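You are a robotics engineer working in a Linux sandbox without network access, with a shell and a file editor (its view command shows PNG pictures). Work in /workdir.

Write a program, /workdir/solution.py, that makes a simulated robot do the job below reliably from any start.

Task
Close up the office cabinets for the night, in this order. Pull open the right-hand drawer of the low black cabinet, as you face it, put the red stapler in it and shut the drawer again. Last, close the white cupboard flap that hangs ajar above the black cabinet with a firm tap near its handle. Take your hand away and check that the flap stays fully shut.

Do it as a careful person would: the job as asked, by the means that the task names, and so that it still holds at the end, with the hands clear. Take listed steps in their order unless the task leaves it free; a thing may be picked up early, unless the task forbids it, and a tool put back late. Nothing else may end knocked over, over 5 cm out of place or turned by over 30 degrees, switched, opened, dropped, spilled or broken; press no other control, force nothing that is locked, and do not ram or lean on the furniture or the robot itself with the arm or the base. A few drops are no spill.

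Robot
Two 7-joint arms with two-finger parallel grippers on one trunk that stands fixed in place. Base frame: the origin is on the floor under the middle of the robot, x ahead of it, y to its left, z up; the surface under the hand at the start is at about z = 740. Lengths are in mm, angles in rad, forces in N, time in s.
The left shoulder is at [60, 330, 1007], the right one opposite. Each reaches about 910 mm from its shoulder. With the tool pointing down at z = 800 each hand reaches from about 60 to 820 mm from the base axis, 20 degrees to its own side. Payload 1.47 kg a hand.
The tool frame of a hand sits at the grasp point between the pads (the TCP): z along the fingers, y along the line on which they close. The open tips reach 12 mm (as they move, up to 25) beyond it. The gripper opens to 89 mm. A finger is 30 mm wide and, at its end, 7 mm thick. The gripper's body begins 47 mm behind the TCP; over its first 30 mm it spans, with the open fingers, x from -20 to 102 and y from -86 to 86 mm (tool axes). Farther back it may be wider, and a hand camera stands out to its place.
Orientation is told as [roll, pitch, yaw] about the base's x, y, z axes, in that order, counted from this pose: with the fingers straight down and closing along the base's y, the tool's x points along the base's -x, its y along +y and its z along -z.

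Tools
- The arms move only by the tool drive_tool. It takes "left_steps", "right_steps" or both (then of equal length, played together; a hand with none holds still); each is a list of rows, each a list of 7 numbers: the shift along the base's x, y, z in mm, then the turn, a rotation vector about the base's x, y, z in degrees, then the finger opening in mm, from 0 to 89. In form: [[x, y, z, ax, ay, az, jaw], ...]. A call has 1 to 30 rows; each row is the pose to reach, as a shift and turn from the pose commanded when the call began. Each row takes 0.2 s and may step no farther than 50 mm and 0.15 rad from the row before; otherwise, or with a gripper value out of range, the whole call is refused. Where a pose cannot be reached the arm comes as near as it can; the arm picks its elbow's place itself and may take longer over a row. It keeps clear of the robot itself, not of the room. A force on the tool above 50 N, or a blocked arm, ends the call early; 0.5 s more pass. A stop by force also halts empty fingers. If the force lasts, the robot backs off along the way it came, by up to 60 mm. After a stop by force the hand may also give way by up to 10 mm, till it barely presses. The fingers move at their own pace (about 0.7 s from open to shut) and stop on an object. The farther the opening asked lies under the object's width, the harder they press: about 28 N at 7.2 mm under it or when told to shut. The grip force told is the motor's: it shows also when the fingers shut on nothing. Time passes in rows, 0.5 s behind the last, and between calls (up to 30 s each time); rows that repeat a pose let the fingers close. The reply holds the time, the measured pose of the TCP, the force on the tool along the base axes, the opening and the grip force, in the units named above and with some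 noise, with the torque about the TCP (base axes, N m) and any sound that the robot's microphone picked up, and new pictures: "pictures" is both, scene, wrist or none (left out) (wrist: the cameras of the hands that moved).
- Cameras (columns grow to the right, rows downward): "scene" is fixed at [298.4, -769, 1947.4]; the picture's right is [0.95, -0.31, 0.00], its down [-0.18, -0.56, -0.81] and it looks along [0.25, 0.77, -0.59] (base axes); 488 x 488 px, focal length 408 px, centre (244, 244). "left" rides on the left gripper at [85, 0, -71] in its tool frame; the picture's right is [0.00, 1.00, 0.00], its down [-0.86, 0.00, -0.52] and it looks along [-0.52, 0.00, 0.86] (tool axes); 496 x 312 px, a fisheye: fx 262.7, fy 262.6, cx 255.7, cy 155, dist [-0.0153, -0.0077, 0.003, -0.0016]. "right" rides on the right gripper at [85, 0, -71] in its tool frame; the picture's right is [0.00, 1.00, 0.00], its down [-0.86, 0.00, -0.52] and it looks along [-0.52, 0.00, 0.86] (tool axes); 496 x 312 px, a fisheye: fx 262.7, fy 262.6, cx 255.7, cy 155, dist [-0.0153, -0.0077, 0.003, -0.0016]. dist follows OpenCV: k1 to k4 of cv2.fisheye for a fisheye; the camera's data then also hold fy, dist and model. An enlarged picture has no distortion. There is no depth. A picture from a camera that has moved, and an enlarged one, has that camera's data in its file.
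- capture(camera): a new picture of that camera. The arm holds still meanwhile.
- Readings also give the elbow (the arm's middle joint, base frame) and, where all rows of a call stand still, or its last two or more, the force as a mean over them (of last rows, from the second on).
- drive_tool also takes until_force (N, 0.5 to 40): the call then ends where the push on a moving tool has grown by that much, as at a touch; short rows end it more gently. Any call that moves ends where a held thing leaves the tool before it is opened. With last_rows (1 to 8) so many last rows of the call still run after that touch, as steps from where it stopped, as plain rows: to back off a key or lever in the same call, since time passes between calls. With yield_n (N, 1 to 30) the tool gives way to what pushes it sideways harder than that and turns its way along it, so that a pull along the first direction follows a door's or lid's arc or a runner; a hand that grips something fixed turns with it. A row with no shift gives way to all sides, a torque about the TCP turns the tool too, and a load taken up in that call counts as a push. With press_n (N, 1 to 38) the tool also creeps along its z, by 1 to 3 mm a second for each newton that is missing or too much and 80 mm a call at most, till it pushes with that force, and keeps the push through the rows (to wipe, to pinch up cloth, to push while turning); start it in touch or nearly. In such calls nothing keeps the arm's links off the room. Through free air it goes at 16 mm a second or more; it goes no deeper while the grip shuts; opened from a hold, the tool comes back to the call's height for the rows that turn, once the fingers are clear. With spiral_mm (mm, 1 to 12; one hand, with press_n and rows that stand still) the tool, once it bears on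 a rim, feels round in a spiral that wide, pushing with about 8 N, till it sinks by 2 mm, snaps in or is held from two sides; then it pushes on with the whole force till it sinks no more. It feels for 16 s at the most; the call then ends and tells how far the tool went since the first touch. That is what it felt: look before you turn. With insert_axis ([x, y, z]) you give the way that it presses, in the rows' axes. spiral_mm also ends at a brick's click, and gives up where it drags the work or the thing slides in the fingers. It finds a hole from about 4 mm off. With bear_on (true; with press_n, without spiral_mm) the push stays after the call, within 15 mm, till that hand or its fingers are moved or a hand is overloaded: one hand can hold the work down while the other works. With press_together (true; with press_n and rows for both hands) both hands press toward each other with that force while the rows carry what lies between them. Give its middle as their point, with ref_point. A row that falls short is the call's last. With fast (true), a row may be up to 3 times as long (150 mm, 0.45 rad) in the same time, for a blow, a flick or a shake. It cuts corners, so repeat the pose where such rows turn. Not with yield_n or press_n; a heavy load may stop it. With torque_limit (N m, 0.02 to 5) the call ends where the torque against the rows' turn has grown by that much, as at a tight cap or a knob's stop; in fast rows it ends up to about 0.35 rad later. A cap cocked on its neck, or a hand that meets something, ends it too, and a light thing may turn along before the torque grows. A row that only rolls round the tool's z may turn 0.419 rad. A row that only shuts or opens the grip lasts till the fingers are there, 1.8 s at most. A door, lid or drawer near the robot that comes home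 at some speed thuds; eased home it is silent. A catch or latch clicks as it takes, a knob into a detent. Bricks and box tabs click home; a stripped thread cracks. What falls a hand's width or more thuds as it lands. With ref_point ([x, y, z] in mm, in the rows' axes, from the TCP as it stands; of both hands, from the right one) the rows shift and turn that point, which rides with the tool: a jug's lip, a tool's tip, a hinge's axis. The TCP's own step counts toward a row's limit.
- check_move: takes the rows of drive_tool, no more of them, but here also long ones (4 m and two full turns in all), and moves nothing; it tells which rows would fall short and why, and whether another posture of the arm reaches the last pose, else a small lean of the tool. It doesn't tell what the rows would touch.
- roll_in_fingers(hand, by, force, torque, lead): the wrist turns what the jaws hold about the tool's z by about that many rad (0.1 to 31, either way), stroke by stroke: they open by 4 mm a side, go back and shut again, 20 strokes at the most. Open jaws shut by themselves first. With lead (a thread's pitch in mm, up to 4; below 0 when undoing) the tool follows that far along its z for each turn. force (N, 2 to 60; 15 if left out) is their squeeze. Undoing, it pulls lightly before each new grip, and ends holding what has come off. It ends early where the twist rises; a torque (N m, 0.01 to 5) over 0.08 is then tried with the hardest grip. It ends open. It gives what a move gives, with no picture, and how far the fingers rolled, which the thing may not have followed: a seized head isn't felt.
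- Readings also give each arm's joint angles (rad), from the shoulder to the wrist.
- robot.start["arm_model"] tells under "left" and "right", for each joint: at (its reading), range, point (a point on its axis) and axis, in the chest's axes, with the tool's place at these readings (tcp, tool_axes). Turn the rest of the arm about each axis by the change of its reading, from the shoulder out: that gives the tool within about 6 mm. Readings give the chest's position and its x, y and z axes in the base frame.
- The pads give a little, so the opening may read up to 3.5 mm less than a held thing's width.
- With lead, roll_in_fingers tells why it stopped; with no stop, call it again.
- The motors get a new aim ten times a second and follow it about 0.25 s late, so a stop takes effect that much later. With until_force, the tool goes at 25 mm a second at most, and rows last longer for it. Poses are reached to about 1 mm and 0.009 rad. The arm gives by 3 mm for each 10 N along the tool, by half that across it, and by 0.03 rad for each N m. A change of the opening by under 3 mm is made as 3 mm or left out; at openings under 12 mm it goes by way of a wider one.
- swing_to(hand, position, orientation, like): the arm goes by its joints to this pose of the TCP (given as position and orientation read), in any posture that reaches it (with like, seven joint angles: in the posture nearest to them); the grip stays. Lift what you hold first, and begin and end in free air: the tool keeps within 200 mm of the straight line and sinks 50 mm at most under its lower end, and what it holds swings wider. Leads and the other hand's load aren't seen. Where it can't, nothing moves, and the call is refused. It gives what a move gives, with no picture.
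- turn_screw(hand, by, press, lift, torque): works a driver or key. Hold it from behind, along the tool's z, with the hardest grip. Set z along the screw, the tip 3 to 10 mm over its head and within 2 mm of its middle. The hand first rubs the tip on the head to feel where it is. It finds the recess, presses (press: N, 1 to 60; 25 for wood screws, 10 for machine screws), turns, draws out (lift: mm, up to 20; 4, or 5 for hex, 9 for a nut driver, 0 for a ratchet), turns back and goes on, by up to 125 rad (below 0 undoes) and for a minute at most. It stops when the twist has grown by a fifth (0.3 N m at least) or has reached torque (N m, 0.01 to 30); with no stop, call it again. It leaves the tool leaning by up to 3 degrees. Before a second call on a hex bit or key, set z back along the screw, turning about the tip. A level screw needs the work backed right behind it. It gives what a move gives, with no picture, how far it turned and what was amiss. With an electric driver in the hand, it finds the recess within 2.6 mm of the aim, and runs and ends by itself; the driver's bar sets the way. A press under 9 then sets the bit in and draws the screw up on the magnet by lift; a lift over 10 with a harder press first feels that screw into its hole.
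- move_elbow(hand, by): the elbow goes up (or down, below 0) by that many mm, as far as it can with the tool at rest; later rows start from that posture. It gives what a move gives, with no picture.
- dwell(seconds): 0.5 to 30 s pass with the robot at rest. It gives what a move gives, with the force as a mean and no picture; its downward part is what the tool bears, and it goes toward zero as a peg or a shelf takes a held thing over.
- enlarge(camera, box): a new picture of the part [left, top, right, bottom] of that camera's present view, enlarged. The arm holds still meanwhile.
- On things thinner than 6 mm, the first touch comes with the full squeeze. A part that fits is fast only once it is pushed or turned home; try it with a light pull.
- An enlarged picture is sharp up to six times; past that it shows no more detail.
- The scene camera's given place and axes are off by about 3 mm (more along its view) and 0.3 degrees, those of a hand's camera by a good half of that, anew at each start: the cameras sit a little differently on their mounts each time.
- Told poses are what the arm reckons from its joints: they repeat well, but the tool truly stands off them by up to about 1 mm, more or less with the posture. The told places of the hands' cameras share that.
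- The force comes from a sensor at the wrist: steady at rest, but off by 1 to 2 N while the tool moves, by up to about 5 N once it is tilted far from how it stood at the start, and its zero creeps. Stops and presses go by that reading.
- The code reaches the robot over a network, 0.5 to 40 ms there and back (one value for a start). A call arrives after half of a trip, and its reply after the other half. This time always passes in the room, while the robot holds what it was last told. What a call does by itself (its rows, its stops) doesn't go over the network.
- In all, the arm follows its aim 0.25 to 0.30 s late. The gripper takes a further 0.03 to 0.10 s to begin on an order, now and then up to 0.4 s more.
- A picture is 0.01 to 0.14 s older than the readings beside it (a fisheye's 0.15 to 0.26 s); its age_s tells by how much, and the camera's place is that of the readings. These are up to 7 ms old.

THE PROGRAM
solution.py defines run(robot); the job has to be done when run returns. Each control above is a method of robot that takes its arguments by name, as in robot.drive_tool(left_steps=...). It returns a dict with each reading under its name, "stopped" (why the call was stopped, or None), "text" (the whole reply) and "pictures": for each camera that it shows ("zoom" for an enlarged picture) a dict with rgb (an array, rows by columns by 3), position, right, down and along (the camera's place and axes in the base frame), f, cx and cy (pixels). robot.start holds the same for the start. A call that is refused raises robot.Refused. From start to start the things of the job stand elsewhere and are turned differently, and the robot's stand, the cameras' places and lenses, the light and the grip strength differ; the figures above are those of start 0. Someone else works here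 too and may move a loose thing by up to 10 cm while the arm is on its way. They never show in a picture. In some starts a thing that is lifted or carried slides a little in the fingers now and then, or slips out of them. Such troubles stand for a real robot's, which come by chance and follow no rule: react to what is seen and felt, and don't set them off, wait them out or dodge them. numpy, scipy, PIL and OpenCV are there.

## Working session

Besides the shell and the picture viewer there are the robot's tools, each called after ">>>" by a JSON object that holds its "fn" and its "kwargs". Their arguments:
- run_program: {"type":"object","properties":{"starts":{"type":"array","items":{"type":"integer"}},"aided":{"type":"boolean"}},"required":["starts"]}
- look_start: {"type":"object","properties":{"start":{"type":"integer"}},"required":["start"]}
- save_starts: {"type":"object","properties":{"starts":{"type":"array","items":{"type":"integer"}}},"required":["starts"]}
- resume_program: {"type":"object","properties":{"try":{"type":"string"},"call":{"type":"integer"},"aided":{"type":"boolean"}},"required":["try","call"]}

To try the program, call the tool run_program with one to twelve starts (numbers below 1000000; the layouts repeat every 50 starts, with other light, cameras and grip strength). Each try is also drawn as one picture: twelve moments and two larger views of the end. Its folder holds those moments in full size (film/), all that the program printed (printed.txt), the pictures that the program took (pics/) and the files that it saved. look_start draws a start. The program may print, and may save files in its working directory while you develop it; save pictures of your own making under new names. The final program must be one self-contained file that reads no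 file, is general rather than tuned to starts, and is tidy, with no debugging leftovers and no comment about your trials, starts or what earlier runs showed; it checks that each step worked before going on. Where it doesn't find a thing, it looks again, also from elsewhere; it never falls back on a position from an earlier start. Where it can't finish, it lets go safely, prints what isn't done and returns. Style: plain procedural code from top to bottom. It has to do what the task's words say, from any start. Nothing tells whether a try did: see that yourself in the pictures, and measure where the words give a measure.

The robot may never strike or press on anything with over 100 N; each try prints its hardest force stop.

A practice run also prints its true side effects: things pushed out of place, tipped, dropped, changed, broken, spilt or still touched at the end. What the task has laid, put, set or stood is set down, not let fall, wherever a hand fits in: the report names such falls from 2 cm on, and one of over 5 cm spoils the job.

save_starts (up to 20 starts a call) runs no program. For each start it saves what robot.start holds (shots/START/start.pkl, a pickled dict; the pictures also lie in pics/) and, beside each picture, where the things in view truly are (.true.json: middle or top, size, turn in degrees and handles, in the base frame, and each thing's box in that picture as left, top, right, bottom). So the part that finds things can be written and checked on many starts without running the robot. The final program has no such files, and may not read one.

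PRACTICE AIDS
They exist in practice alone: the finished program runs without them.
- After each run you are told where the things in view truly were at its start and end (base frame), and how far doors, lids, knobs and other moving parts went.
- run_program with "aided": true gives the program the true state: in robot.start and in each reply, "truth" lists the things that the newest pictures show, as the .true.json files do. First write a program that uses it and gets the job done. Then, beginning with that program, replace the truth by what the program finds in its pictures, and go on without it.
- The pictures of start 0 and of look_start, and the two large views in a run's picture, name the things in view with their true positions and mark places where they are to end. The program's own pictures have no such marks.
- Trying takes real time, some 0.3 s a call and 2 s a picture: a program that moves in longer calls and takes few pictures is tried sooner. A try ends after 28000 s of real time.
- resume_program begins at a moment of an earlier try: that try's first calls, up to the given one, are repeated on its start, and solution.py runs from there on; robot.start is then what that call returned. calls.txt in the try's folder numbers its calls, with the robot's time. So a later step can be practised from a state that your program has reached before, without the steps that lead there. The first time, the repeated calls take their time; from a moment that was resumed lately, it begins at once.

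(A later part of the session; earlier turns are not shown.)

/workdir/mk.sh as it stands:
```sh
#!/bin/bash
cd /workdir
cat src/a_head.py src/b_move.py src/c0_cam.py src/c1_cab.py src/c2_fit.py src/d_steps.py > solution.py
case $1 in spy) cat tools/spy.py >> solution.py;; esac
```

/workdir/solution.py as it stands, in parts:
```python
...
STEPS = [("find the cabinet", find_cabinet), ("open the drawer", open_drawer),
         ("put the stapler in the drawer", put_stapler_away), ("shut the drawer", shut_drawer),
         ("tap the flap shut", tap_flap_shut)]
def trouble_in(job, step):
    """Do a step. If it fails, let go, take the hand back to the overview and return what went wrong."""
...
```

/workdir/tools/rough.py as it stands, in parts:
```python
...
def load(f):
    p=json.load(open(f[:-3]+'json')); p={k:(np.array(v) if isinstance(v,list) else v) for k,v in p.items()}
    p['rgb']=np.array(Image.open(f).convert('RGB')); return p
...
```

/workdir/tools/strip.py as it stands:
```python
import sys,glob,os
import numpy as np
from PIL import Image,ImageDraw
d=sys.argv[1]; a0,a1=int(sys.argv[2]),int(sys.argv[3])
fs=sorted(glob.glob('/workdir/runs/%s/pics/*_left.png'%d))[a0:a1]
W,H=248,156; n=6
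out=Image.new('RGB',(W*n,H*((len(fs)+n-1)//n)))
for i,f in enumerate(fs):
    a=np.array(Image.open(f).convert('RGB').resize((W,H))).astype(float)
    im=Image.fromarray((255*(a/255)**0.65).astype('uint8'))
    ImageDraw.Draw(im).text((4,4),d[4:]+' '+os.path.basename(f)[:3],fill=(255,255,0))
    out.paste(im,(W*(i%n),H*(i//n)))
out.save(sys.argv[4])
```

>>> {"fn": "run_program", "kwargs": {"starts": [538,541], "aided": false}}

```text
start 538: the program ran to its end; ended at 147 s after 85 calls; force stops 1, the hardest at 50 N; side effects: none; picture: runs/078_start538/film.png
truly, at the start (base frame, mm): right base drawer middle [864.0, 174.0, 841.0], slid to 0.0 (shut 0.0, open 374.0); stapler middle [892.0, 104.0, 971.0], turned 50.0 degrees; right cupboard flap middle [687.0, 285.0, 1580.0], turned to 20.0 degrees (shut 0.0, open 85.0); price list middle [544.0, 375.0, 959.0], turned 39.0 degrees; colour meter middle [442.0, -397.0, 855.0], turned -105.0 degrees; service log middle [283.0, 636.0, 961.0], turned 45.0 degrees; hole punch lever middle [710.0, 252.0, 1013.0], turned to -0.0 degrees (shut 0.0, open 16.0)
truly, at the end (base frame, mm): right base drawer middle [864.0, 174.0, 841.0], slid to -0.0 (shut 0.0, open 374.0); right cupboard flap middle [737.0, 336.0, 1571.0], turned to 0.0 degrees (shut 0.0, open 85.0); mains cable spool middle [417.0, -785.0, 925.0], turned -135.0 degrees
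truly, parts that move: right base drawer slides from 0 (shut) to 374 (open) mm: 0 at the start, 0 to 296.5 on the way, -0 at the end; right cupboard flap turns from 0 (shut) to 85 (open) degrees: 20 at the start, -0 to 20 on the way, 0 at the end; hole punch lever turns from 0 (shut) to 16 (open) degrees: -0 at the start, -0 to -0 on the way, -0 at the end; stapler arm turns from 0 (shut) to 9 (open) degrees: -0 at the start, -0 to -0 on the way, -0 at the end; middle base drawer slides from 0 (shut) to 374 (open) mm: 0 at the start, 0 to 0 on the way, 0 at the end; right base door turns from 0 (shut) to 100 (open) degrees: 0 at the start, 0 to 0 on the way, 0 at the end
Done: the stapler is in the shut drawer, and the flap stays shut.

start 541: the program ran to its end; ended at 121 s after 64 calls; force stops 0; side effects: none; picture: runs/078_start541/film.png
truly, at the start (base frame, mm): right base drawer middle [438.0, 684.0, 841.0], slid to 0.0 (shut 0.0, open 374.0); stapler middle [467.0, 529.0, 971.0], turned 19.0 degrees; right cupboard flap middle [234.0, 638.0, 1580.0], turned to 20.0 degrees (shut 0.0, open 85.0); stapler arm middle [468.0, 529.0, 996.0], turned to -0.0 degrees (shut 0.0, open 9.0); hole punch lever middle [274.0, 630.0, 1013.0], turned to -0.0 degrees (shut 0.0, open 16.0); hole punch middle [270.0, 640.0, 974.0], turned 20.0 degrees; sealed deionised water bottle middle [630.0, 630.0, 1110.0], turned -30.0 degrees
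truly, at the end (base frame, mm): right base drawer middle [438.0, 684.0, 841.0], slid to 0.0 (shut 0.0, open 374.0); right cupboard flap middle [234.0, 709.0, 1571.0], turned to 0.0 degrees (shut 0.0, open 85.0)
truly, parts that move: right base drawer slides from 0 (shut) to 374 (open) mm: 0 at the start, 0 to 298.2 on the way, 0 at the end; right cupboard flap turns from 0 (shut) to 85 (open) degrees: 20 at the start, 0 to 20 on the way, 0 at the end; stapler arm turns from 0 (shut) to 9 (open) degrees: -0 at the start, -0 to -0 on the way, -0 at the end; hole punch lever turns from 0 (shut) to 16 (open) degrees: -0 at the start, -0 to -0 on the way, -0 at the end; middle base drawer slides from 0 (shut) to 374 (open) mm: 0 at the start, 0 to 0 on the way, 0 at the end; right base door turns from 0 (shut) to 100 (open) degrees: 0 at the start, 0 to 0 on the way, 0 at the end
Done: the stapler is in the shut drawer, and the flap stays shut.
```

```bash
cd /workdir && awk '{printf "%s %s %s | ", $1,$2,$4}' runs/076_start538/calls.txt | cut -c1-1100; echo; ./mk.sh spy && cat >> solution.py <<'E'

def _run(robot):
    d=pickle.load(open('/workdir/runs/077_start538/data.pkl','rb'))[2]
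    job=SimpleNamespace(robot=robot,now=robot.start,arms=pickle.load(open('/workdir/tmp/arms.pkl','rb')),jaw=89.,posture=None,failed_holds=[],slipped=False,cabinet=d['cabinet'],drawer_out=d['out'],flap_angle=20.,stapler=None,punch=None)
    for name,step in STEPS[2:]: print(name,trouble_in(job,step))
E
python3 tools/strip.py 078_start538 3 21 tmp/s.png
```

```text
1 2.1 drive_tool | 2 10.9 drive_tool | 3 11.9 dwell | 4 11.9 capture | 5 12.8 drive_tool | 6 15.8 drive_tool | 7 18.3 drive_tool | 8 19.8 drive_tool | 9 32.4 drive_tool | 10 33.7 drive_tool | 11 35.6 drive_tool | 12 38.4 drive_tool | 13 39.4 dwell | 14 39.4 capture | 15 41.3 drive_tool | 16 42.1 drive_tool | 17 43.1 dwell | 18 43.1 capture | 19 48.3 drive_tool | 20 49.3 dwell | 21 49.3 capture | 22 52.8 drive_tool | 23 53.8 dwell | 24 53.9 capture | 25 54.9 drive_tool | 26 55.9 dwell | 27 55.9 capture | 28 58.5 drive_tool | 29 59.2 drive_tool | 30 60.2 dwell | 31 60.2 capture | 32 61.9 drive_tool | 33 62.9 dwell | 34 62.9 capture | 35 68.7 drive_tool | 36 69.7 dwell | 37 69.7 capture | 38 71.3 drive_tool | 39 72.3 dwell | 40 72.3 capture | 41 74.4 drive_tool | 42 75.9 drive_tool | 43 78.6 drive_tool | 44 79.4 drive_tool | 45 80.1 drive_tool | 46 81.1 dwell | 47 81.2 capture | 48 82.8 drive_tool | 49 83.8 dwell | 50 83.8 capture | 51 89.4 drive_tool | 52 90.5 dwell | 53 90.5 capture | 54 92.0 drive_tool | 55 93.1 dwell | 56 93.1 capture | 57 95.2 drive_tool | 58 96.7 drive_tool | 59 9
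```

View /workdir/tmp/s.png

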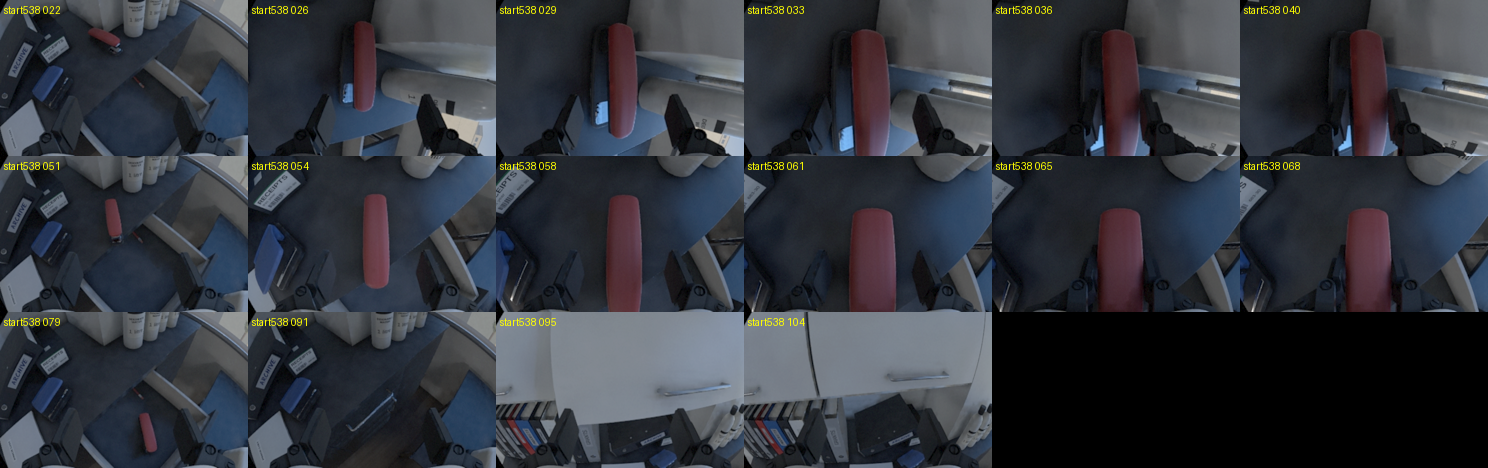

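>>> {"fn": "resume_program", "kwargs": {"try": "076_start538", "call": 30, "aided": true}}

```text
start 538: the program ran to its end; ended at 186 s after 80 calls; force stops 0; side effects: none; picture: runs/079_start538/film.png
truly, at the start (base frame, mm): right base drawer middle [864.0, 174.0, 841.0], slid to 0.0 (shut 0.0, open 374.0); stapler middle [892.0, 104.0, 971.0], turned 50.0 degrees; right cupboard flap middle [687.0, 285.0, 1580.0], turned to 20.0 degrees (shut 0.0, open 85.0); price list middle [544.0, 375.0, 959.0], turned 39.0 degrees; colour meter middle [442.0, -397.0, 855.0], turned -105.0 degrees; service log middle [283.0, 636.0, 961.0], turned 45.0 degrees; hole punch lever middle [710.0, 252.0, 1013.0], turned to -0.0 degrees (shut 0.0, open 16.0)
truly, at the end (base frame, mm): right base drawer middle [864.0, 174.0, 841.0], slid to -0.0 (shut 0.0, open 374.0); right cupboard flap middle [737.0, 336.0, 1571.0], turned to -0.0 degrees (shut 0.0, open 85.0); mains cable spool middle [417.0, -785.0, 925.0], turned -135.0 degrees
truly, parts that move: right base drawer slides from 0 (shut) to 374 (open) mm: 0 at the start, 0 to 297.5 on the way, -0 at the end; right cupboard flap turns from 0 (shut) to 85 (open) degrees: 20 at the start, -0 to 20 on the way, -0 at the end; hole punch lever turns from 0 (shut) to 16 (open) degrees: -0 at the start, -0 to -0 on the way, -0 at the end; stapler arm turns from 0 (shut) to 9 (open) degrees: -0 at the start, -0 to -0 on the way, -0 at the end; middle base drawer slides from 0 (shut) to 374 (open) mm: 0 at the start, 0 to 0 on the way, 0 at the end; right base door turns from 0 (shut) to 100 (open) degrees: 0 at the start, 0 to 0 on the way, 0 at the end
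put the stapler in the drawer None
shut the drawer None
tap the flap shut None
```

```bash
cd /workdir && ./mk.sh && cmp solution.py tmp/solution_clean_v7.py && echo restored; grep -v '   play' runs/079_start538/trace.txt | cut -c1-170
```

```text
restored
stapler_seen #0 True [ 21. 246. 955.] h100 r0 TRUE stapler [ 20. 249. 955.] h100 r0 tilt 0; handle [  -2. -296.  858.] out 297.5; flap 20.0
find_stapler #0  ('[ 21. 246. 955.] h100 r0', 'punch', '[-169.  164.  955.] h20 r0') TRUE stapler [ 20. 249. 955.] h100 r0 tilt 0; handle [  -2. -296.  858.] out 297.5; f
stapler_stayed #1 True [ 22. 248. 955.] h96 r0 TRUE stapler [ 20. 249. 955.] h100 r0 tilt 0; handle [  -2. -296.  858.] out 297.5; flap 20.0
stapler_stayed #2 True [ 25. 248. 955.] h93 r0 TRUE stapler [ 20. 249. 955.] h100 r0 tilt 0; handle [  -2. -296.  858.] out 297.5; flap 20.0
stapler_seen #3 True [ 22. 248. 955.] h96 r0 TRUE stapler [ 20. 249. 955.] h100 r0 tilt 0; handle [  -2. -296.  858.] out 297.5; flap 20.0
stapler_stayed #4 True [ 20. 249. 955.] h99 r0 TRUE stapler [ 20. 249. 955.] h100 r0 tilt 0; handle [  -2. -296.  858.] out 297.5; flap 20.0
stapler_stayed #5 True [ 19. 249. 955.] h100 r0 TRUE stapler [ 20. 249. 955.] h100 r0 tilt 0; handle [  -2. -296.  858.] out 297.5; flap 20.0
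stapler_stayed #6 True [ 20. 249. 955.] h99 r0 TRUE stapler [ 20. 249. 955.] h100 r0 tilt 0; handle [  -2. -296.  858.] out 297.5; flap 20.0
stapler_stayed #7 True [ 21. 249. 955.] h101 r0 TRUE stapler [ 22. 249. 955.] h101 r0 tilt 0; handle [  -2. -296.  858.] out 297.5; flap 20.0
lift_stapler #8 False (array([222,  36, 307, 304]), array([222,  35, 299, 304]), 37.6, 27.5, 'lean37 pitch38 h58') TRUE stapler [ 22. 249. 967.] h101 r0 tilt 1; handle [ 
stapler_seen #9 True [ 22.  71. 955.] h41 r0 TRUE stapler [ 22.  71. 955.] h41 r0 tilt 0; handle [  -2. -296.  858.] out 297.5; flap 20.0
find_stapler #9  ('[ 22.  71. 955.] h41 r0', 'punch', '[-168.  165.  955.] h20 r0') TRUE stapler [ 22.  71. 955.] h41 r0 tilt 0; handle [  -2. -296.  858.] out 297.5; fla
stapler_stayed #10 True [ 23.  72. 955.] h41 r0 TRUE stapler [ 22.  71. 955.] h41 r0 tilt 0; handle [  -2. -296.  858.] out 297.5; flap 20.0
stapler_stayed #11 True [ 23.  73. 955.] h41 r0 TRUE stapler [ 22.  71. 955.] h41 r0 tilt 0; handle [  -2. -296.  858.] out 297.5; flap 20.0
stapler_stayed #12 True [ 23.  73. 955.] h41 r0 TRUE stapler [ 22.  71. 955.] h41 r0 tilt 0; handle [  -2. -296.  858.] out 297.5; flap 20.0
stapler_stayed #13 True [ 24.  72. 955.] h42 r0 TRUE stapler [ 21.  72. 955.] h41 r0 tilt 0; handle [  -2. -296.  858.] out 297.5; flap 20.0
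lift_stapler #14 True (array([206, 100, 303, 311]), array([206, 100, 303, 311]), 37.2, 28.0, 'lean2 pitch62 h32') TRUE stapler [ 21.  72. 966.] h41 r0 tilt 1; handle [  -
stapler_seen #15 True [  -2. -106.  812.] h40 r0 TRUE stapler [  -3. -105.  812.] h40 r0 tilt 0; handle [  -2. -296.  858.] out 297.5; flap 20.0
find_stapler #15  ('[  -2. -106.  812.] h40 r0', 'punch', '[-168.  165.  955.] h19 r0') TRUE stapler [  -3. -105.  812.] h40 r0 tilt 0; handle [  -2. -296.  858.] out 297
measure_drawer #16  0.1 TRUE stapler [ -2. 192. 812.] h40 r0 tilt 0; handle [ -1.   1. 858.] out -0.0; flap 20.0
measure_flap #17  19.25 TRUE stapler [ -2. 192. 812.] h40 r0 tilt 0; handle [ -1.   1. 858.] out -0.0; flap 20.0
joint_width #18 2.6421107072992807  TRUE stapler [ -2. 192. 812.] h40 r0 tilt 0; handle [ -1.   1. 858.] out -0.0; flap -0.0
measure_flap #18  0.0 TRUE stapler [ -2. 192. 812.] h40 r0 tilt 0; handle [ -1.   1. 858.] out -0.0; flap -0.0
```

>>> {"fn": "run_program", "kwargs": {"starts": [543,544,545,546,547,548,549,550,553,554,557,561], "aided": false}}

```text
start 543: the program ran to its end; ended at 161 s after 93 calls; force stops 0; side effects: none; picture: runs/080_start543/film.png
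truly, at the start (base frame, mm): right base drawer middle [864.0, 174.0, 841.0], slid to 0.0 (shut 0.0, open 374.0); stapler middle [827.0, 91.0, 971.0], turned -114.0 degrees; right cupboard flap middle [687.0, 285.0, 1580.0], turned to 20.0 degrees (shut 0.0, open 85.0); price list middle [544.0, 375.0, 959.0], turned 39.0 degrees; colour meter middle [442.0, -397.0, 855.0], turned -105.0 degrees; service log middle [283.0, 636.0, 961.0], turned 45.0 degrees; hole punch lever middle [710.0, 252.0, 1013.0], turned to -0.0 degrees (shut 0.0, open 16.0)
truly, at the end (base frame, mm): right base drawer middle [864.0, 174.0, 841.0], slid to 0.0 (shut 0.0, open 374.0); right cupboard flap middle [737.0, 336.0, 1571.0], turned to 0.0 degrees (shut 0.0, open 85.0); mains cable spool middle [417.0, -785.0, 925.0], turned -135.0 degrees
truly, parts that move: right base drawer slides from 0 (shut) to 374 (open) mm: 0 at the start, 0 to 296 on the way, 0 at the end; right cupboard flap turns from 0 (shut) to 85 (open) degrees: 20 at the start, 0 to 20 on the way, 0 at the end; hole punch lever turns from 0 (shut) to 16 (open) degrees: -0 at the start, -0 to -0 on the way, -0 at the end; stapler arm turns from 0 (shut) to 9 (open) degrees: -0 at the start, -0 to -0 on the way, -0 at the end; middle base drawer slides from 0 (shut) to 374 (open) mm: 0 at the start, 0 to 0 on the way, 0 at the end; right base door turns from 0 (shut) to 100 (open) degrees: 0 at the start, 0 to 0 on the way, 0 at the end
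Done: the stapler is in the shut drawer, and the flap stays shut.

start 544: the program ran to its end; ended at 131 s after 69 calls; force stops 0; side effects: none; picture: runs/080_start544/film.png
truly, at the start (base frame, mm): right base drawer middle [828.0, 138.0, 841.0], slid to 0.0 (shut 0.0, open 374.0); stapler middle [803.0, 79.0, 971.0], turned -57.0 degrees; right cupboard flap middle [652.0, 250.0, 1580.0], turned to 20.0 degrees (shut 0.0, open 85.0); price list middle [509.0, 339.0, 959.0], turned 39.0 degrees; service log middle [247.0, 601.0, 961.0], turned 45.0 degrees; colour meter middle [407.0, -432.0, 855.0], turned -105.0 degrees; grants binder middle [594.0, 608.0, 1112.0], turned -45.0 degrees; leases binder middle [547.0, 655.0, 1112.0], turned -45.0 degrees; hole punch lever middle [674.0, 217.0, 1013.0], turned to -0.0 degrees (shut 0.0, open 16.0); travel binder middle [501.0, 701.0, 1112.0], turned -45.0 degrees; middle base drawer middle [516.0, 451.0, 841.0], slid to 0.0 (shut 0.0, open 374.0)
truly, at the end (base frame, mm): right base drawer middle [828.0, 138.0, 841.0], slid to 0.0 (shut 0.0, open 374.0); right cupboard flap middle [702.0, 300.0, 1571.0], turned to 0.0 degrees (shut 0.0, open 85.0); colour meter middle [407.0, -432.0, 855.0], turned -105.0 degrees; mains cable spool middle [382.0, -820.0, 925.0], turned -135.0 degrees
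truly, parts that move: right base drawer slides from 0 (shut) to 374 (open) mm: 0 at the start, 0 to 296.5 on the way, 0 at the end; right cupboard flap turns from 0 (shut) to 85 (open) degrees: 20 at the start, 0 to 20 on the way, 0 at the end; hole punch lever turns from 0 (shut) to 16 (open) degrees: -0 at the start, -0 to -0 on the way, -0 at the end; middle base drawer slides from 0 (shut) to 374 (open) mm: 0 at the start, 0 to 0 on the way, 0 at the end; stapler arm turns from 0 (shut) to 9 (open) degrees: -0 at the start, -0 to 0.1 on the way, -0 at the end; right base door turns from 0 (shut) to 100 (open) degrees: 0 at the start, 0 to 0 on the way, 0 at the end
Done: the stapler is in the shut drawer, and the flap stays shut.

start 545: the program ran to its end; ended at 149 s after 85 calls; force stops 0; side effects: none; picture: runs/080_start545/film.png
truly, at the start (base frame, mm): right base drawer middle [899.0, 138.0, 841.0], slid to 0.0 (shut 0.0, open 374.0); stapler middle [847.0, 17.0, 971.0], turned -56.0 degrees; right cupboard flap middle [722.0, 250.0, 1580.0], turned to 20.0 degrees (shut 0.0, open 85.0); price list middle [580.0, 339.0, 959.0], turned 39.0 degrees; service log middle [318.0, 601.0, 961.0], turned 45.0 degrees; colour meter middle [477.0, -432.0, 855.0], turned -105.0 degrees
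truly, at the end (base frame, mm): right base drawer middle [899.0, 138.0, 841.0], slid to 0.0 (shut 0.0, open 374.0); right cupboard flap middle [773.0, 300.0, 1571.0], turned to -0.0 degrees (shut 0.0, open 85.0)
truly, parts that move: right base drawer slides from 0 (shut) to 374 (open) mm: 0 at the start, 0 to 295.4 on the way, 0 at the end; right cupboard flap turns from 0 (shut) to 85 (open) degrees: 20 at the start, -0 to 20 on the way, -0 at the end; stapler arm turns from 0 (shut) to 9 (open) degrees: -0 at the start, -0 to 0.6 on the way, -0 at the end; hole punch lever turns from 0 (shut) to 16 (open) degrees: -0 at the start, -0 to -0 on the way, -0 at the end; middle base drawer slides from 0 (shut) to 374 (open) mm: 0 at the start, 0 to 0 on the way, 0 at the end; right base door turns from 0 (shut) to 100 (open) degrees: 0 at the start, 0 to 0 on the way, 0 at the end
Done: the stapler is in the shut drawer, and the flap stays shut.

start 546: the program ran to its end; ended at 120 s after 63 calls; force stops 0; side effects: none; picture: runs/080_start546/film.png
truly, at the start (base frame, mm): right base drawer middle [864.0, 174.0, 841.0], slid to 0.0 (shut 0.0, open 374.0); stapler middle [815.0, 102.0, 971.0], turned 12.0 degrees; right cupboard flap middle [687.0, 285.0, 1580.0], turned to 20.0 degrees (shut 0.0, open 85.0); price list middle [544.0, 375.0, 959.0], turned 39.0 degrees; colour meter middle [442.0, -397.0, 855.0], turned -105.0 degrees; service log middle [283.0, 636.0, 961.0], turned 45.0 degrees; hole punch lever middle [710.0, 252.0, 1013.0], turned to -0.0 degrees (shut 0.0, open 16.0)
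truly, at the end (base frame, mm): right base drawer middle [864.0, 174.0, 841.0], slid to 0.0 (shut 0.0, open 374.0); right cupboard flap middle [737.0, 335.0, 1571.0], turned to 0.2 degrees (shut 0.0, open 85.0); mains cable spool middle [417.0, -785.0, 925.0], turned -135.0 degrees
truly, parts that move: right base drawer slides from 0 (shut) to 374 (open) mm: 0 at the start, 0 to 297.4 on the way, 0 at the end; right cupboard flap turns from 0 (shut) to 85 (open) degrees: 20 at the start, 0.2 to 20 on the way, 0.2 at the end; hole punch lever turns from 0 (shut) to 16 (open) degrees: -0 at the start, -0 to -0 on the way, -0 at the end; stapler arm turns from 0 (shut) to 9 (open) degrees: -0 at the start, -0 to 0.1 on the way, -0 at the end; middle base drawer slides from 0 (shut) to 374 (open) mm: 0 at the start, 0 to 0 on the way, 0 at the end; right base door turns from 0 (shut) to 100 (open) degrees: 0 at the start, 0 to 0 on the way, 0 at the end
Done: the stapler is in the shut drawer, and the flap stays shut.

start 547: the program ran to its end; ended at 155 s after 86 calls; force stops 0; side effects: none; picture: runs/080_start547/film.png
truly, at the start (base frame, mm): right base drawer middle [899.0, 138.0, 841.0], slid to 0.0 (shut 0.0, open 374.0); stapler middle [863.0, 27.0, 971.0], turned -89.0 degrees; right cupboard flap middle [722.0, 250.0, 1580.0], turned to 20.0 degrees (shut 0.0, open 85.0); price list middle [580.0, 339.0, 959.0], turned 39.0 degrees; service log middle [318.0, 601.0, 961.0], turned 45.0 degrees; colour meter middle [477.0, -432.0, 855.0], turned -105.0 degrees
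truly, at the end (base frame, mm): right base drawer middle [899.0, 138.0, 841.0], slid to 0.0 (shut 0.0, open 374.0); right cupboard flap middle [773.0, 300.0, 1571.0], turned to -0.0 degrees (shut 0.0, open 85.0)
truly, parts that move: right base drawer slides from 0 (shut) to 374 (open) mm: 0 at the start, 0 to 296.1 on the way, 0 at the end; right cupboard flap turns from 0 (shut) to 85 (open) degrees: 20 at the start, -0 to 20 on the way, -0 at the end; stapler arm turns from 0 (shut) to 9 (open) degrees: -0 at the start, -0 to 1.1 on the way, -0 at the end; hole punch lever turns from 0 (shut) to 16 (open) degrees: -0 at the start, -0 to -0 on the way, -0 at the end; middle base drawer slides from 0 (shut) to 374 (open) mm: 0 at the start, 0 to 0 on the way, 0 at the end; right base door turns from 0 (shut) to 100 (open) degrees: 0 at the start, 0 to 0 on the way, 0 at the end
Done: the stapler is in the shut drawer, and the flap stays shut.

start 548: the program ran to its end; ended at 134 s after 70 calls; force stops 0; side effects: none; picture: runs/080_start548/film.png
truly, at the start (base frame, mm): right base drawer middle [864.0, 174.0, 841.0], slid to 0.0 (shut 0.0, open 374.0); stapler middle [819.0, 103.0, 971.0], turned -54.0 degrees; right cupboard flap middle [687.0, 285.0, 1580.0], turned to 20.0 degrees (shut 0.0, open 85.0); price list middle [544.0, 375.0, 959.0], turned 39.0 degrees; colour meter middle [442.0, -397.0, 855.0], turned -105.0 degrees; service log middle [283.0, 636.0, 961.0], turned 45.0 degrees; hole punch lever middle [710.0, 252.0, 1013.0], turned to -0.0 degrees (shut 0.0, open 16.0)
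truly, at the end (base frame, mm): right base drawer middle [864.0, 174.0, 841.0], slid to 0.0 (shut 0.0, open 374.0); right cupboard flap middle [737.0, 336.0, 1571.0], turned to 0.0 degrees (shut 0.0, open 85.0); mains cable spool middle [417.0, -785.0, 925.0], turned -135.0 degrees
truly, parts that move: right base drawer slides from 0 (shut) to 374 (open) mm: 0 at the start, 0 to 296.2 on the way, 0 at the end; right cupboard flap turns from 0 (shut) to 85 (open) degrees: 20 at the start, 0 to 20 on the way, 0 at the end; hole punch lever turns from 0 (shut) to 16 (open) degrees: -0 at the start, -0 to -0 on the way, -0 at the end; stapler arm turns from 0 (shut) to 9 (open) degrees: -0 at the start, -0 to 0.3 on the way, -0 at the end; middle base drawer slides from 0 (shut) to 374 (open) mm: 0 at the start, 0 to 0 on the way, 0 at the end; right base door turns from 0 (shut) to 100 (open) degrees: 0 at the start, 0 to 0 on the way, 0 at the end
Done: the stapler is in the shut drawer, and the flap stays shut.

start 549: the program ran to its end; ended at 162 s after 92 calls; force stops 0; side effects: none; picture: runs/080_start549/film.png
truly, at the start (base frame, mm): right base drawer middle [899.0, 138.0, 841.0], slid to 0.0 (shut 0.0, open 374.0); stapler middle [862.0, 37.0, 971.0], turned -71.0 degrees; right cupboard flap middle [722.0, 250.0, 1580.0], turned to 20.0 degrees (shut 0.0, open 85.0); price list middle [580.0, 339.0, 959.0], turned 39.0 degrees; service log middle [318.0, 601.0, 961.0], turned 45.0 degrees; colour meter middle [477.0, -432.0, 855.0], turned -105.0 degrees
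truly, at the end (base frame, mm): right base drawer middle [899.0, 138.0, 841.0], slid to 0.0 (shut 0.0, open 374.0); right cupboard flap middle [773.0, 300.0, 1571.0], turned to 0.0 degrees (shut 0.0, open 85.0)
truly, parts that move: right base drawer slides from 0 (shut) to 374 (open) mm: 0 at the start, 0 to 295.7 on the way, 0 at the end; right cupboard flap turns from 0 (shut) to 85 (open) degrees: 20 at the start, 0 to 20 on the way, 0 at the end; stapler arm turns from 0 (shut) to 9 (open) degrees: -0 at the start, -0 to 1 on the way, -0 at the end; hole punch lever turns from 0 (shut) to 16 (open) degrees: -0 at the start, -0 to -0 on the way, -0 at the end; right base door turns from 0 (shut) to 100 (open) degrees: 0 at the start, 0 to 0 on the way, 0 at the end; middle base drawer slides from 0 (shut) to 374 (open) mm: 0 at the start, 0 to 0 on the way, 0 at the end
Done: the stapler is in the shut drawer, and the flap stays shut.

start 550: the program ran to its end; ended at 119 s after 61 calls; force stops 1, the hardest at 50 N; side effects: none; picture: runs/080_start550/film.png
truly, at the start (base frame, mm): right base drawer middle [864.0, 174.0, 841.0], slid to 0.0 (shut 0.0, open 374.0); stapler middle [824.0, 18.0, 971.0], turned 133.0 degrees; right cupboard flap middle [687.0, 285.0, 1580.0], turned to 20.0 degrees (shut 0.0, open 85.0); price list middle [544.0, 375.0, 959.0], turned 39.0 degrees; colour meter middle [442.0, -397.0, 855.0], turned -105.0 degrees; service log middle [283.0, 636.0, 961.0], turned 45.0 degrees; hole punch lever middle [710.0, 252.0, 1013.0], turned to -0.0 degrees (shut 0.0, open 16.0)
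truly, at the end (base frame, mm): right base drawer middle [864.0, 174.0, 841.0], slid to -0.0 (shut 0.0, open 374.0); right cupboard flap middle [737.0, 336.0, 1571.0], turned to 0.0 degrees (shut 0.0, open 85.0); mains cable spool middle [417.0, -785.0, 925.0], turned -135.0 degrees
truly, parts that move: right base drawer slides from 0 (shut) to 374 (open) mm: 0 at the start, 0 to 296.3 on the way, -0 at the end; right cupboard flap turns from 0 (shut) to 85 (open) degrees: 20 at the start, 0 to 20 on the way, 0 at the end; hole punch lever turns from 0 (shut) to 16 (open) degrees: -0 at the start, -0 to -0 on the way, -0 at the end; stapler arm turns from 0 (shut) to 9 (open) degrees: -0 at the start, -0 to 0.5 on the way, -0 at the end; middle base drawer slides from 0 (shut) to 374 (open) mm: 0 at the start, 0 to 0 on the way, 0 at the end; right base door turns from 0 (shut) to 100 (open) degrees: 0 at the start, 0 to 0 on the way, 0 at the end
Done: the stapler is in the shut drawer, and the flap stays shut.

start 553: the program ran to its end; ended at 125 s after 62 calls; force stops 0; side effects: none; picture: runs/080_start553/film.png
truly, at the start (base frame, mm): right base drawer middle [899.0, 138.0, 841.0], slid to 0.0 (shut 0.0, open 374.0); stapler middle [882.0, 43.0, 971.0], turned 168.0 degrees; right cupboard flap middle [722.0, 250.0, 1580.0], turned to 20.0 degrees (shut 0.0, open 85.0); price list middle [580.0, 339.0, 959.0], turned 39.0 degrees; service log middle [318.0, 601.0, 961.0], turned 45.0 degrees; colour meter middle [477.0, -432.0, 855.0], turned -105.0 degrees
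truly, at the end (base frame, mm): right base drawer middle [899.0, 138.0, 841.0], slid to 0.0 (shut 0.0, open 374.0); right cupboard flap middle [773.0, 300.0, 1571.0], turned to 0.0 degrees (shut 0.0, open 85.0)
truly, parts that move: right base drawer slides from 0 (shut) to 374 (open) mm: 0 at the start, 0 to 296.1 on the way, 0 at the end; right cupboard flap turns from 0 (shut) to 85 (open) degrees: 20 at the start, 0 to 20 on the way, 0 at the end; hole punch lever turns from 0 (shut) to 16 (open) degrees: -0 at the start, -0 to -0 on the way, -0 at the end; stapler arm turns from 0 (shut) to 9 (open) degrees: -0 at the start, -0 to 0.4 on the way, -0 at the end; middle base drawer slides from 0 (shut) to 374 (open) mm: 0 at the start, 0 to 0 on the way, 0 at the end; right base door turns from 0 (shut) to 100 (open) degrees: 0 at the start, 0 to 0 on the way, 0 at the end
Done: the stapler is in the shut drawer, and the flap stays shut.

start 554: the program ran to its end; ended at 117 s after 61 calls; force stops 0; side effects: none; picture: runs/080_start554/film.png
truly, at the start (base frame, mm): right base drawer middle [828.0, 138.0, 841.0], slid to 0.0 (shut 0.0, open 374.0); stapler middle [730.0, 37.0, 971.0], turned -41.0 degrees; right cupboard flap middle [652.0, 250.0, 1580.0], turned to 20.0 degrees (shut 0.0, open 85.0); price list middle [509.0, 339.0, 959.0], turned 39.0 degrees; service log middle [247.0, 601.0, 961.0], turned 45.0 degrees; colour meter middle [407.0, -432.0, 855.0], turned -105.0 degrees; grants binder middle [594.0, 608.0, 1112.0], turned -45.0 degrees; leases binder middle [547.0, 655.0, 1112.0], turned -45.0 degrees; hole punch lever middle [674.0, 217.0, 1013.0], turned to -0.0 degrees (shut 0.0, open 16.0);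 travel binder middle [501.0, 701.0, 1112.0], turned -45.0 degrees; middle base drawer middle [516.0, 451.0, 841.0], slid to 0.0 (shut 0.0, open 374.0)
truly, at the end (base frame, mm): right base drawer middle [828.0, 138.0, 841.0], slid to 0.0 (shut 0.0, open 374.0); right cupboard flap middle [702.0, 300.0, 1571.0], turned to -0.0 degrees (shut 0.0, open 85.0); colour meter middle [407.0, -432.0, 855.0], turned -105.0 degrees; mains cable spool middle [382.0, -820.0, 925.0], turned -135.0 degrees
truly, parts that move: right base drawer slides from 0 (shut) to 374 (open) mm: 0 at the start, 0 to 296.9 on the way, 0 at the end; right cupboard flap turns from 0 (shut) to 85 (open) degrees: 20 at the start, -0 to 20 on the way, -0 at the end; hole punch lever turns from 0 (shut) to 16 (open) degrees: -0 at the start, -0 to -0 on the way, -0 at the end; middle base drawer slides from 0 (shut) to 374 (open) mm: 0 at the start, 0 to 0 on the way, 0 at the end; stapler arm turns from 0 (shut) to 9 (open) degrees: -0 at the start, -0 to 0.5 on the way, -0 at the end; right base door turns from 0 (shut) to 100 (open) degrees: 0 at the start, 0 to 0 on the way, 0 at the end
Done: the stapler is in the shut drawer, and the flap stays shut.

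start 557: the program ran to its end; ended at 103 s after 50 calls; force stops 0; side effects: none; picture: runs/080_start557/film.png
truly, at the start (base frame, mm): right base drawer middle [899.0, 138.0, 841.0], slid to 0.0 (shut 0.0, open 374.0); stapler middle [851.0, 21.0, 971.0], turned 68.0 degrees; right cupboard flap middle [722.0, 250.0, 1580.0], turned to 20.0 degrees (shut 0.0, open 85.0); price list middle [580.0, 339.0, 959.0], turned 39.0 degrees; service log middle [318.0, 601.0, 961.0], turned 45.0 degrees; colour meter middle [477.0, -432.0, 855.0], turned -105.0 degrees
truly, at the end (base frame, mm): right base drawer middle [690.0, -71.0, 841.0], slid to 295.4 (shut 0.0, open 374.0); stapler middle [909.0, 25.0, 971.0], turned 57.0 degrees; inside of the right base drawer top [736.0, -25.0, 812.0], turned -45.0 degrees; right cupboard flap middle [722.0, 250.0, 1580.0], turned to 20.0 degrees (shut 0.0, open 85.0); hole punch lever middle [745.0, 217.0, 1013.0], turned to -0.0 degrees (shut 0.0, open 16.0); stapler arm middle [910.0, 26.0, 996.0], turned to -0.0 degrees (shut 0.0, open 9.0); hole punch middle [750.0, 226.0, 974.0], turned -25.0 degrees; sealed deionised water bottle middle [997.0, -35.0, 1110.0], turned -75.0 degrees; price list middle [580.0, 339.0, 959.0], turned 39.0 degrees; sealed deionised water bottle middle [1047.0, -102.0, 1110.0], turned -65.0 degrees
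truly, parts that move: right base drawer slides from 0 (shut) to 374 (open) mm: 0 at the start, 0 to 295.4 on the way, 295.4 at the end; right cupboard flap turns from 0 (shut) to 85 (open) degrees: 20 at the start, 20 to 20 on the way, 20 at the end; stapler arm turns from 0 (shut) to 9 (open) degrees: -0 at the start, -0 to -0 on the way, -0 at the end; hole punch lever turns from 0 (shut) to 16 (open) degrees: -0 at the start, -0 to -0 on the way, -0 at the end; middle base drawer slides from 0 (shut) to 374 (open) mm: 0 at the start, 0 to 0 on the way, 0 at the end; right base door turns from 0 (shut) to 100 (open) degrees: 0 at the start, 0 to 0 on the way, 0 at the end
Stopped: no grip within reach brought the stapler into the drawer. Not done: put the stapler in the drawer, shut the drawer, tap the flap shut.

start 561: the program ran to its end; ended at 174 s after 101 calls; force stops 0; side effects: none; picture: runs/080_start561/film.png
truly, at the start (base frame, mm): right base drawer middle [828.0, 138.0, 841.0], slid to 0.0 (shut 0.0, open 374.0); stapler middle [804.0, 42.0, 971.0], turned 7.0 degrees; right cupboard flap middle [652.0, 250.0, 1580.0], turned to 20.0 degrees (shut 0.0, open 85.0); price list middle [509.0, 339.0, 959.0], turned 39.0 degrees; service log middle [247.0, 601.0, 961.0], turned 45.0 degrees; colour meter middle [407.0, -432.0, 855.0], turned -105.0 degrees; grants binder middle [594.0, 608.0, 1112.0], turned -45.0 degrees; leases binder middle [547.0, 655.0, 1112.0], turned -45.0 degrees; hole punch lever middle [674.0, 217.0, 1013.0], turned to -0.0 degrees (shut 0.0, open 16.0); travel binder middle [501.0, 701.0, 1112.0], turned -45.0 degrees; middle base drawer middle [516.0, 451.0, 841.0], slid to 0.0 (shut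 0.0, open 374.0)
truly, at the end (base frame, mm): right base drawer middle [828.0, 138.0, 841.0], slid to 0.0 (shut 0.0, open 374.0); right cupboard flap middle [702.0, 300.0, 1571.0], turned to -0.0 degrees (shut 0.0, open 85.0); colour meter middle [407.0, -432.0, 855.0], turned -105.0 degrees; mains cable spool middle [382.0, -820.0, 925.0], turned -135.0 degrees
truly, parts that move: right base drawer slides from 0 (shut) to 374 (open) mm: 0 at the start, 0 to 299 on the way, 0 at the end; right cupboard flap turns from 0 (shut) to 85 (open) degrees: 20 at the start, -0 to 20 on the way, -0 at the end; hole punch lever turns from 0 (shut) to 16 (open) degrees: -0 at the start, -0 to -0 on the way, -0 at the end; middle base drawer slides from 0 (shut) to 374 (open) mm: 0 at the start, 0 to 0 on the way, 0 at the end; stapler arm turns from 0 (shut) to 9 (open) degrees: -0 at the start, -0 to 1.1 on the way, -0 at the end; right base door turns from 0 (shut) to 100 (open) degrees: 0 at the start, 0 to 0 on the way, 0 at the end
Done: the stapler is in the shut drawer, and the flap stays shut.
```

```bash
cd /workdir && python3 tools/strip.py 080_start557 0 18 tmp/s.png; ls tmp | grep -i -E "bak|src"; grep -n "job.side\|def swap\|def change_hand\|def take_over" -r tmp/src_bak* | cut -c1-170 | head -40; grep -n '"left\|left_' solution.py
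```

```text
src_bak1
src_bak2
src_bak3
src_bak4
src_bak5
src_bak6
src_bak7
src_bak8
src_twoarm
src_v6
264:    arm, boxes = job.arms["left"], obstacles(job, without)
284:def told_pose(job, side="left"):
296:def joints_now(job, side="left"):
317:    return play(job, "left", steps, job.jaw, **options)
323:    play(job, "left", [told_pose(job)] * 3, job.jaw, **options)
324:    return job.now["left_grip_width"]
396:    if all(gap(boxes, *body_balls(job.arms["left"], joints, job.jaw)) > LEAST_GAP for joints in postures):
398:            job.now = job.robot.swing_to(hand="left", position=list(job.now["left_position"]),
399:                                         orientation=list(job.now["left_orientation"]), like=like.tolist())
440:    return job.robot.capture(camera="left")["pictures"]["left"]
654:    cameras = ("scene", "left", "right")
884:    offset = wrist[:3, 3] - job.arms["left"].points[0]
894:    x, y, _ = point - carry(np.linalg.inv(job.cabinet), job.arms["left"].points[0])
1025:    return slide < 8 and abs(job.now["left_grip_width"] - width) < 2
1029:    return job.jaw == 0 and job.now["left_grip_width"] > 15
1077:        if job.now["left_grip_width"] > 30 and on_counter(onward[-1] @ in_hand):
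1137:        if play(job, "left", [*stroke, stroke[-1], *stroke[-2::-1], ready], 0.0, fast=True):
1168:    arms = {side: upright_arm(robot.start, side) for side in ("left", "right")}
```

View /workdir/runs/080_start557/film.png

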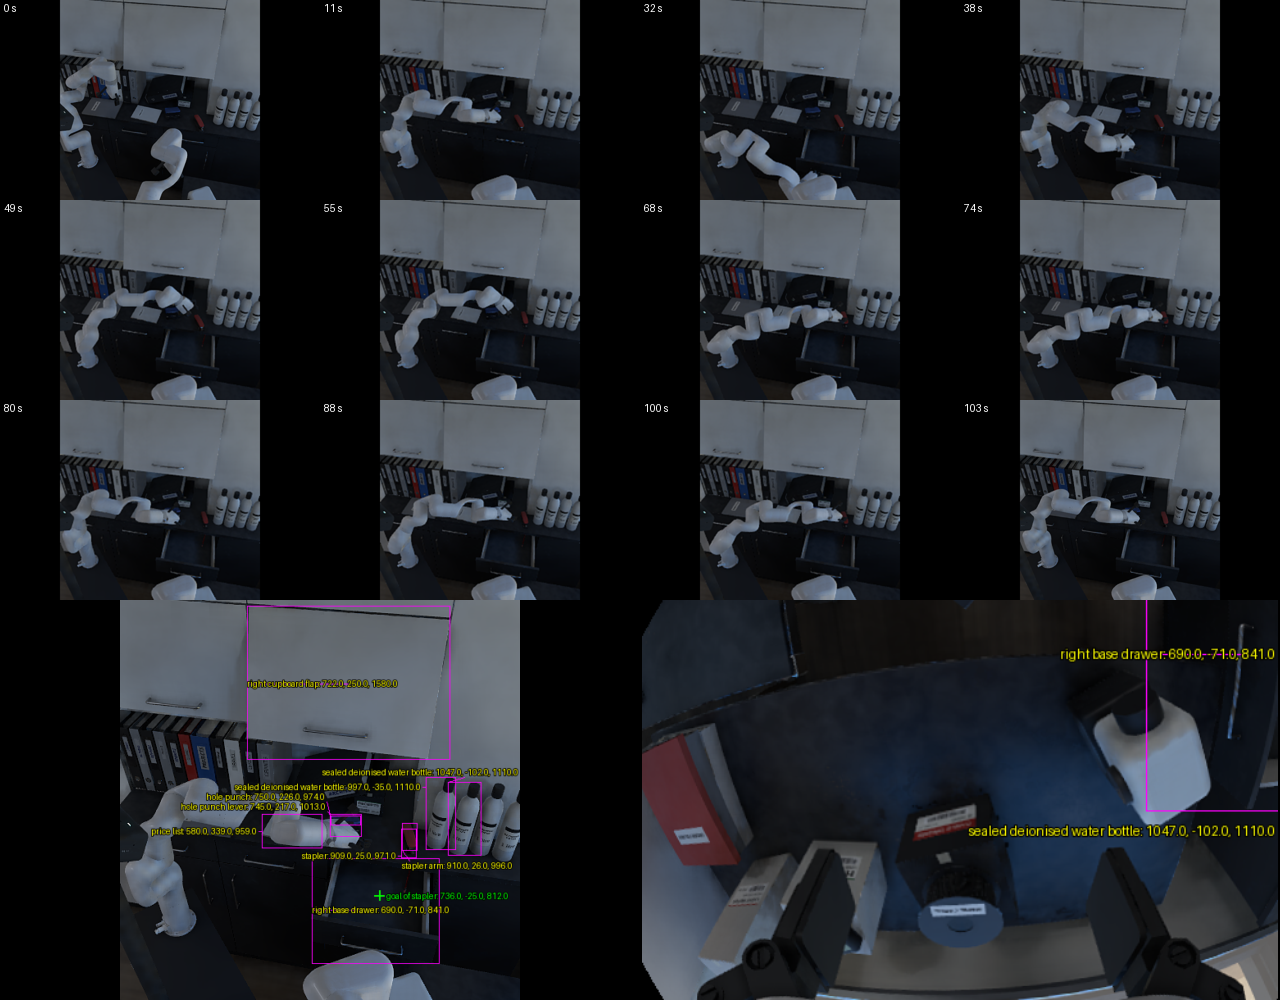

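View /workdir/tmp/s.png

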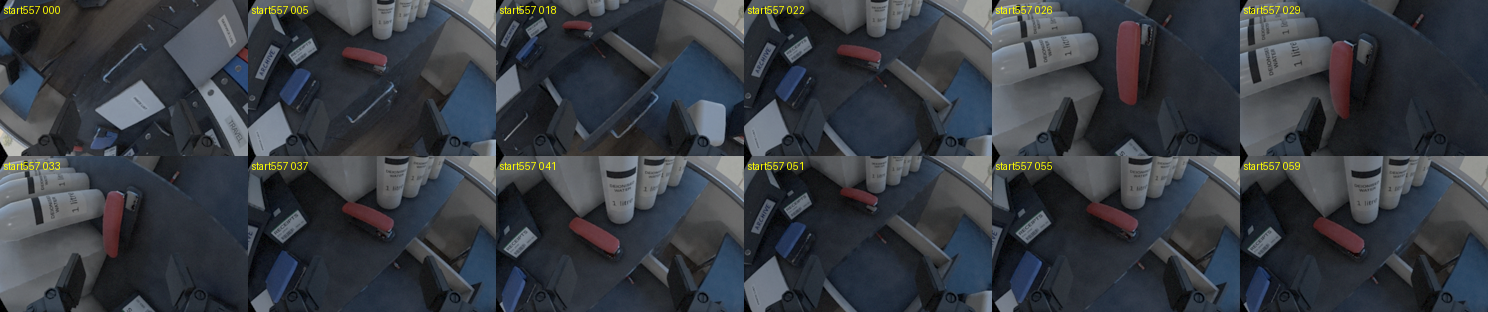

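```bash
cd /workdir && ls -la tmp/src_twoarm; grep -n "job.side\|side ==\|\"right\"" tmp/src_twoarm/[abd]*.py tmp/src_twoarm/c[012]*.py | cut -c1-200; sed -n '/^def put_stapler_away/,/^# -----/p' tmp/src_twoarm/d_steps.py; sed -n '/^def park/,$p' tmp/src_twoarm/b_move.py
```

```text
total 64
drwxr-xr-x  2 agent agent  4096 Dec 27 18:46 .
drwxr-xr-x 12 agent agent  4096 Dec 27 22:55 ..
-rw-r--r--  1 agent agent 12054 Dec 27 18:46 a_head.py
-rw-r--r--  1 agent agent  6238 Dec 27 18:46 b_move.py
-rw-r--r--  1 agent agent  5724 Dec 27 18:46 c0_cam.py
-rw-r--r--  1 agent agent  2846 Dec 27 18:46 c1_cab.py
-rw-r--r--  1 agent agent  7699 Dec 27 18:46 c2_fit.py
-rw-r--r--  1 agent agent  1626 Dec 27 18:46 c_aided.py
-rw-r--r--  1 agent agent 12023 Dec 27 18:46 d_steps.py
tmp/src_twoarm/a_head.py:70:OTHER_SIDE = {"left": "right", "right": "left"}
tmp/src_twoarm/a_head.py:252:    side = OTHER_SIDE[job.side]
tmp/src_twoarm/a_head.py:271:    arm, boxes = job.arms[job.side], obstacles(job, without)
tmp/src_twoarm/b_move.py:9:ASIDE = {"left": hand_pose((470, 440, 1180), 15, 45), "right": hand_pose((470, -440, 1180), -15, 45)}
tmp/src_twoarm/b_move.py:14:    return np.array(job.now[f"{side or job.side}_{name}"])
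tmp/src_twoarm/b_move.py:50:    return play(job, job.side, steps, job.jaw, **options)
tmp/src_twoarm/b_move.py:56:    play(job, job.side, [told_pose(job)] * 3, job.jaw, **options)
tmp/src_twoarm/b_move.py:126:    return np.linalg.inv(job.cabinet) @ ASIDE[job.side]
tmp/src_twoarm/b_move.py:131:    if side != job.side and not travel(job, aside(job)):
tmp/src_twoarm/b_move.py:133:    job.side = side
tmp/src_twoarm/b_move.py:161:    shoulder, pose = job.arms["right"].points[0], told_pose(job, "right")
tmp/src_twoarm/b_move.py:163:    play(job, "right", steps_through(pose, arc), 89.0)
tmp/src_twoarm/d_steps.py:71:    offset = wrist[:3, 3] - job.arms[job.side].points[0]
tmp/src_twoarm/d_steps.py:91:    outward = job.stapler[:3, 3] - carry(np.linalg.inv(job.cabinet), job.arms[job.side].points[0])
tmp/src_twoarm/d_steps.py:128:    middle, home = (70 - job.drawer_out + 15) / 2, OVERVIEW if job.side == "left" else aside(job)
tmp/src_twoarm/d_steps.py:147:    for side in ("left", "right"):
tmp/src_twoarm/d_steps.py:235:        if play(job, job.side, [*stroke, stroke[-1], *stroke[-2::-1], ready], 0.0, fast=True):
tmp/src_twoarm/d_steps.py:252:    arms = {side: upright_arm(robot.start, side) for side in ("left", "right")}
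tmp/src_twoarm/c0_cam.py:14:    return job.robot.capture(camera=job.side)["pictures"][job.side]
tmp/src_twoarm/c0_cam.py:25:    return np.array([picture["right"], picture["down"], picture["along"]])
def put_stapler_away(job):
    find_stapler(job)
    for _ in range(8):
        move_stapler(job)
        find_stapler(job)
        if in_drawer(job, job.stapler):
            job.stapler = None
            return
    raise Trouble("the stapler could not be set down in the drawer")


# ---------------------------------------------------------------- the flap
def park_right_arm(job):
    """Turn the right arm outward about its shoulder, out of the way and out of the view."""
    shoulder, pose = job.arms["right"].points[0], told_pose(job, "right")
    arc = [frame(shoulder, -turn) @ shifted(pose, -shoulder) for turn in (25, 50)]
    play(job, "right", steps_through(pose, arc), 89.0)
```

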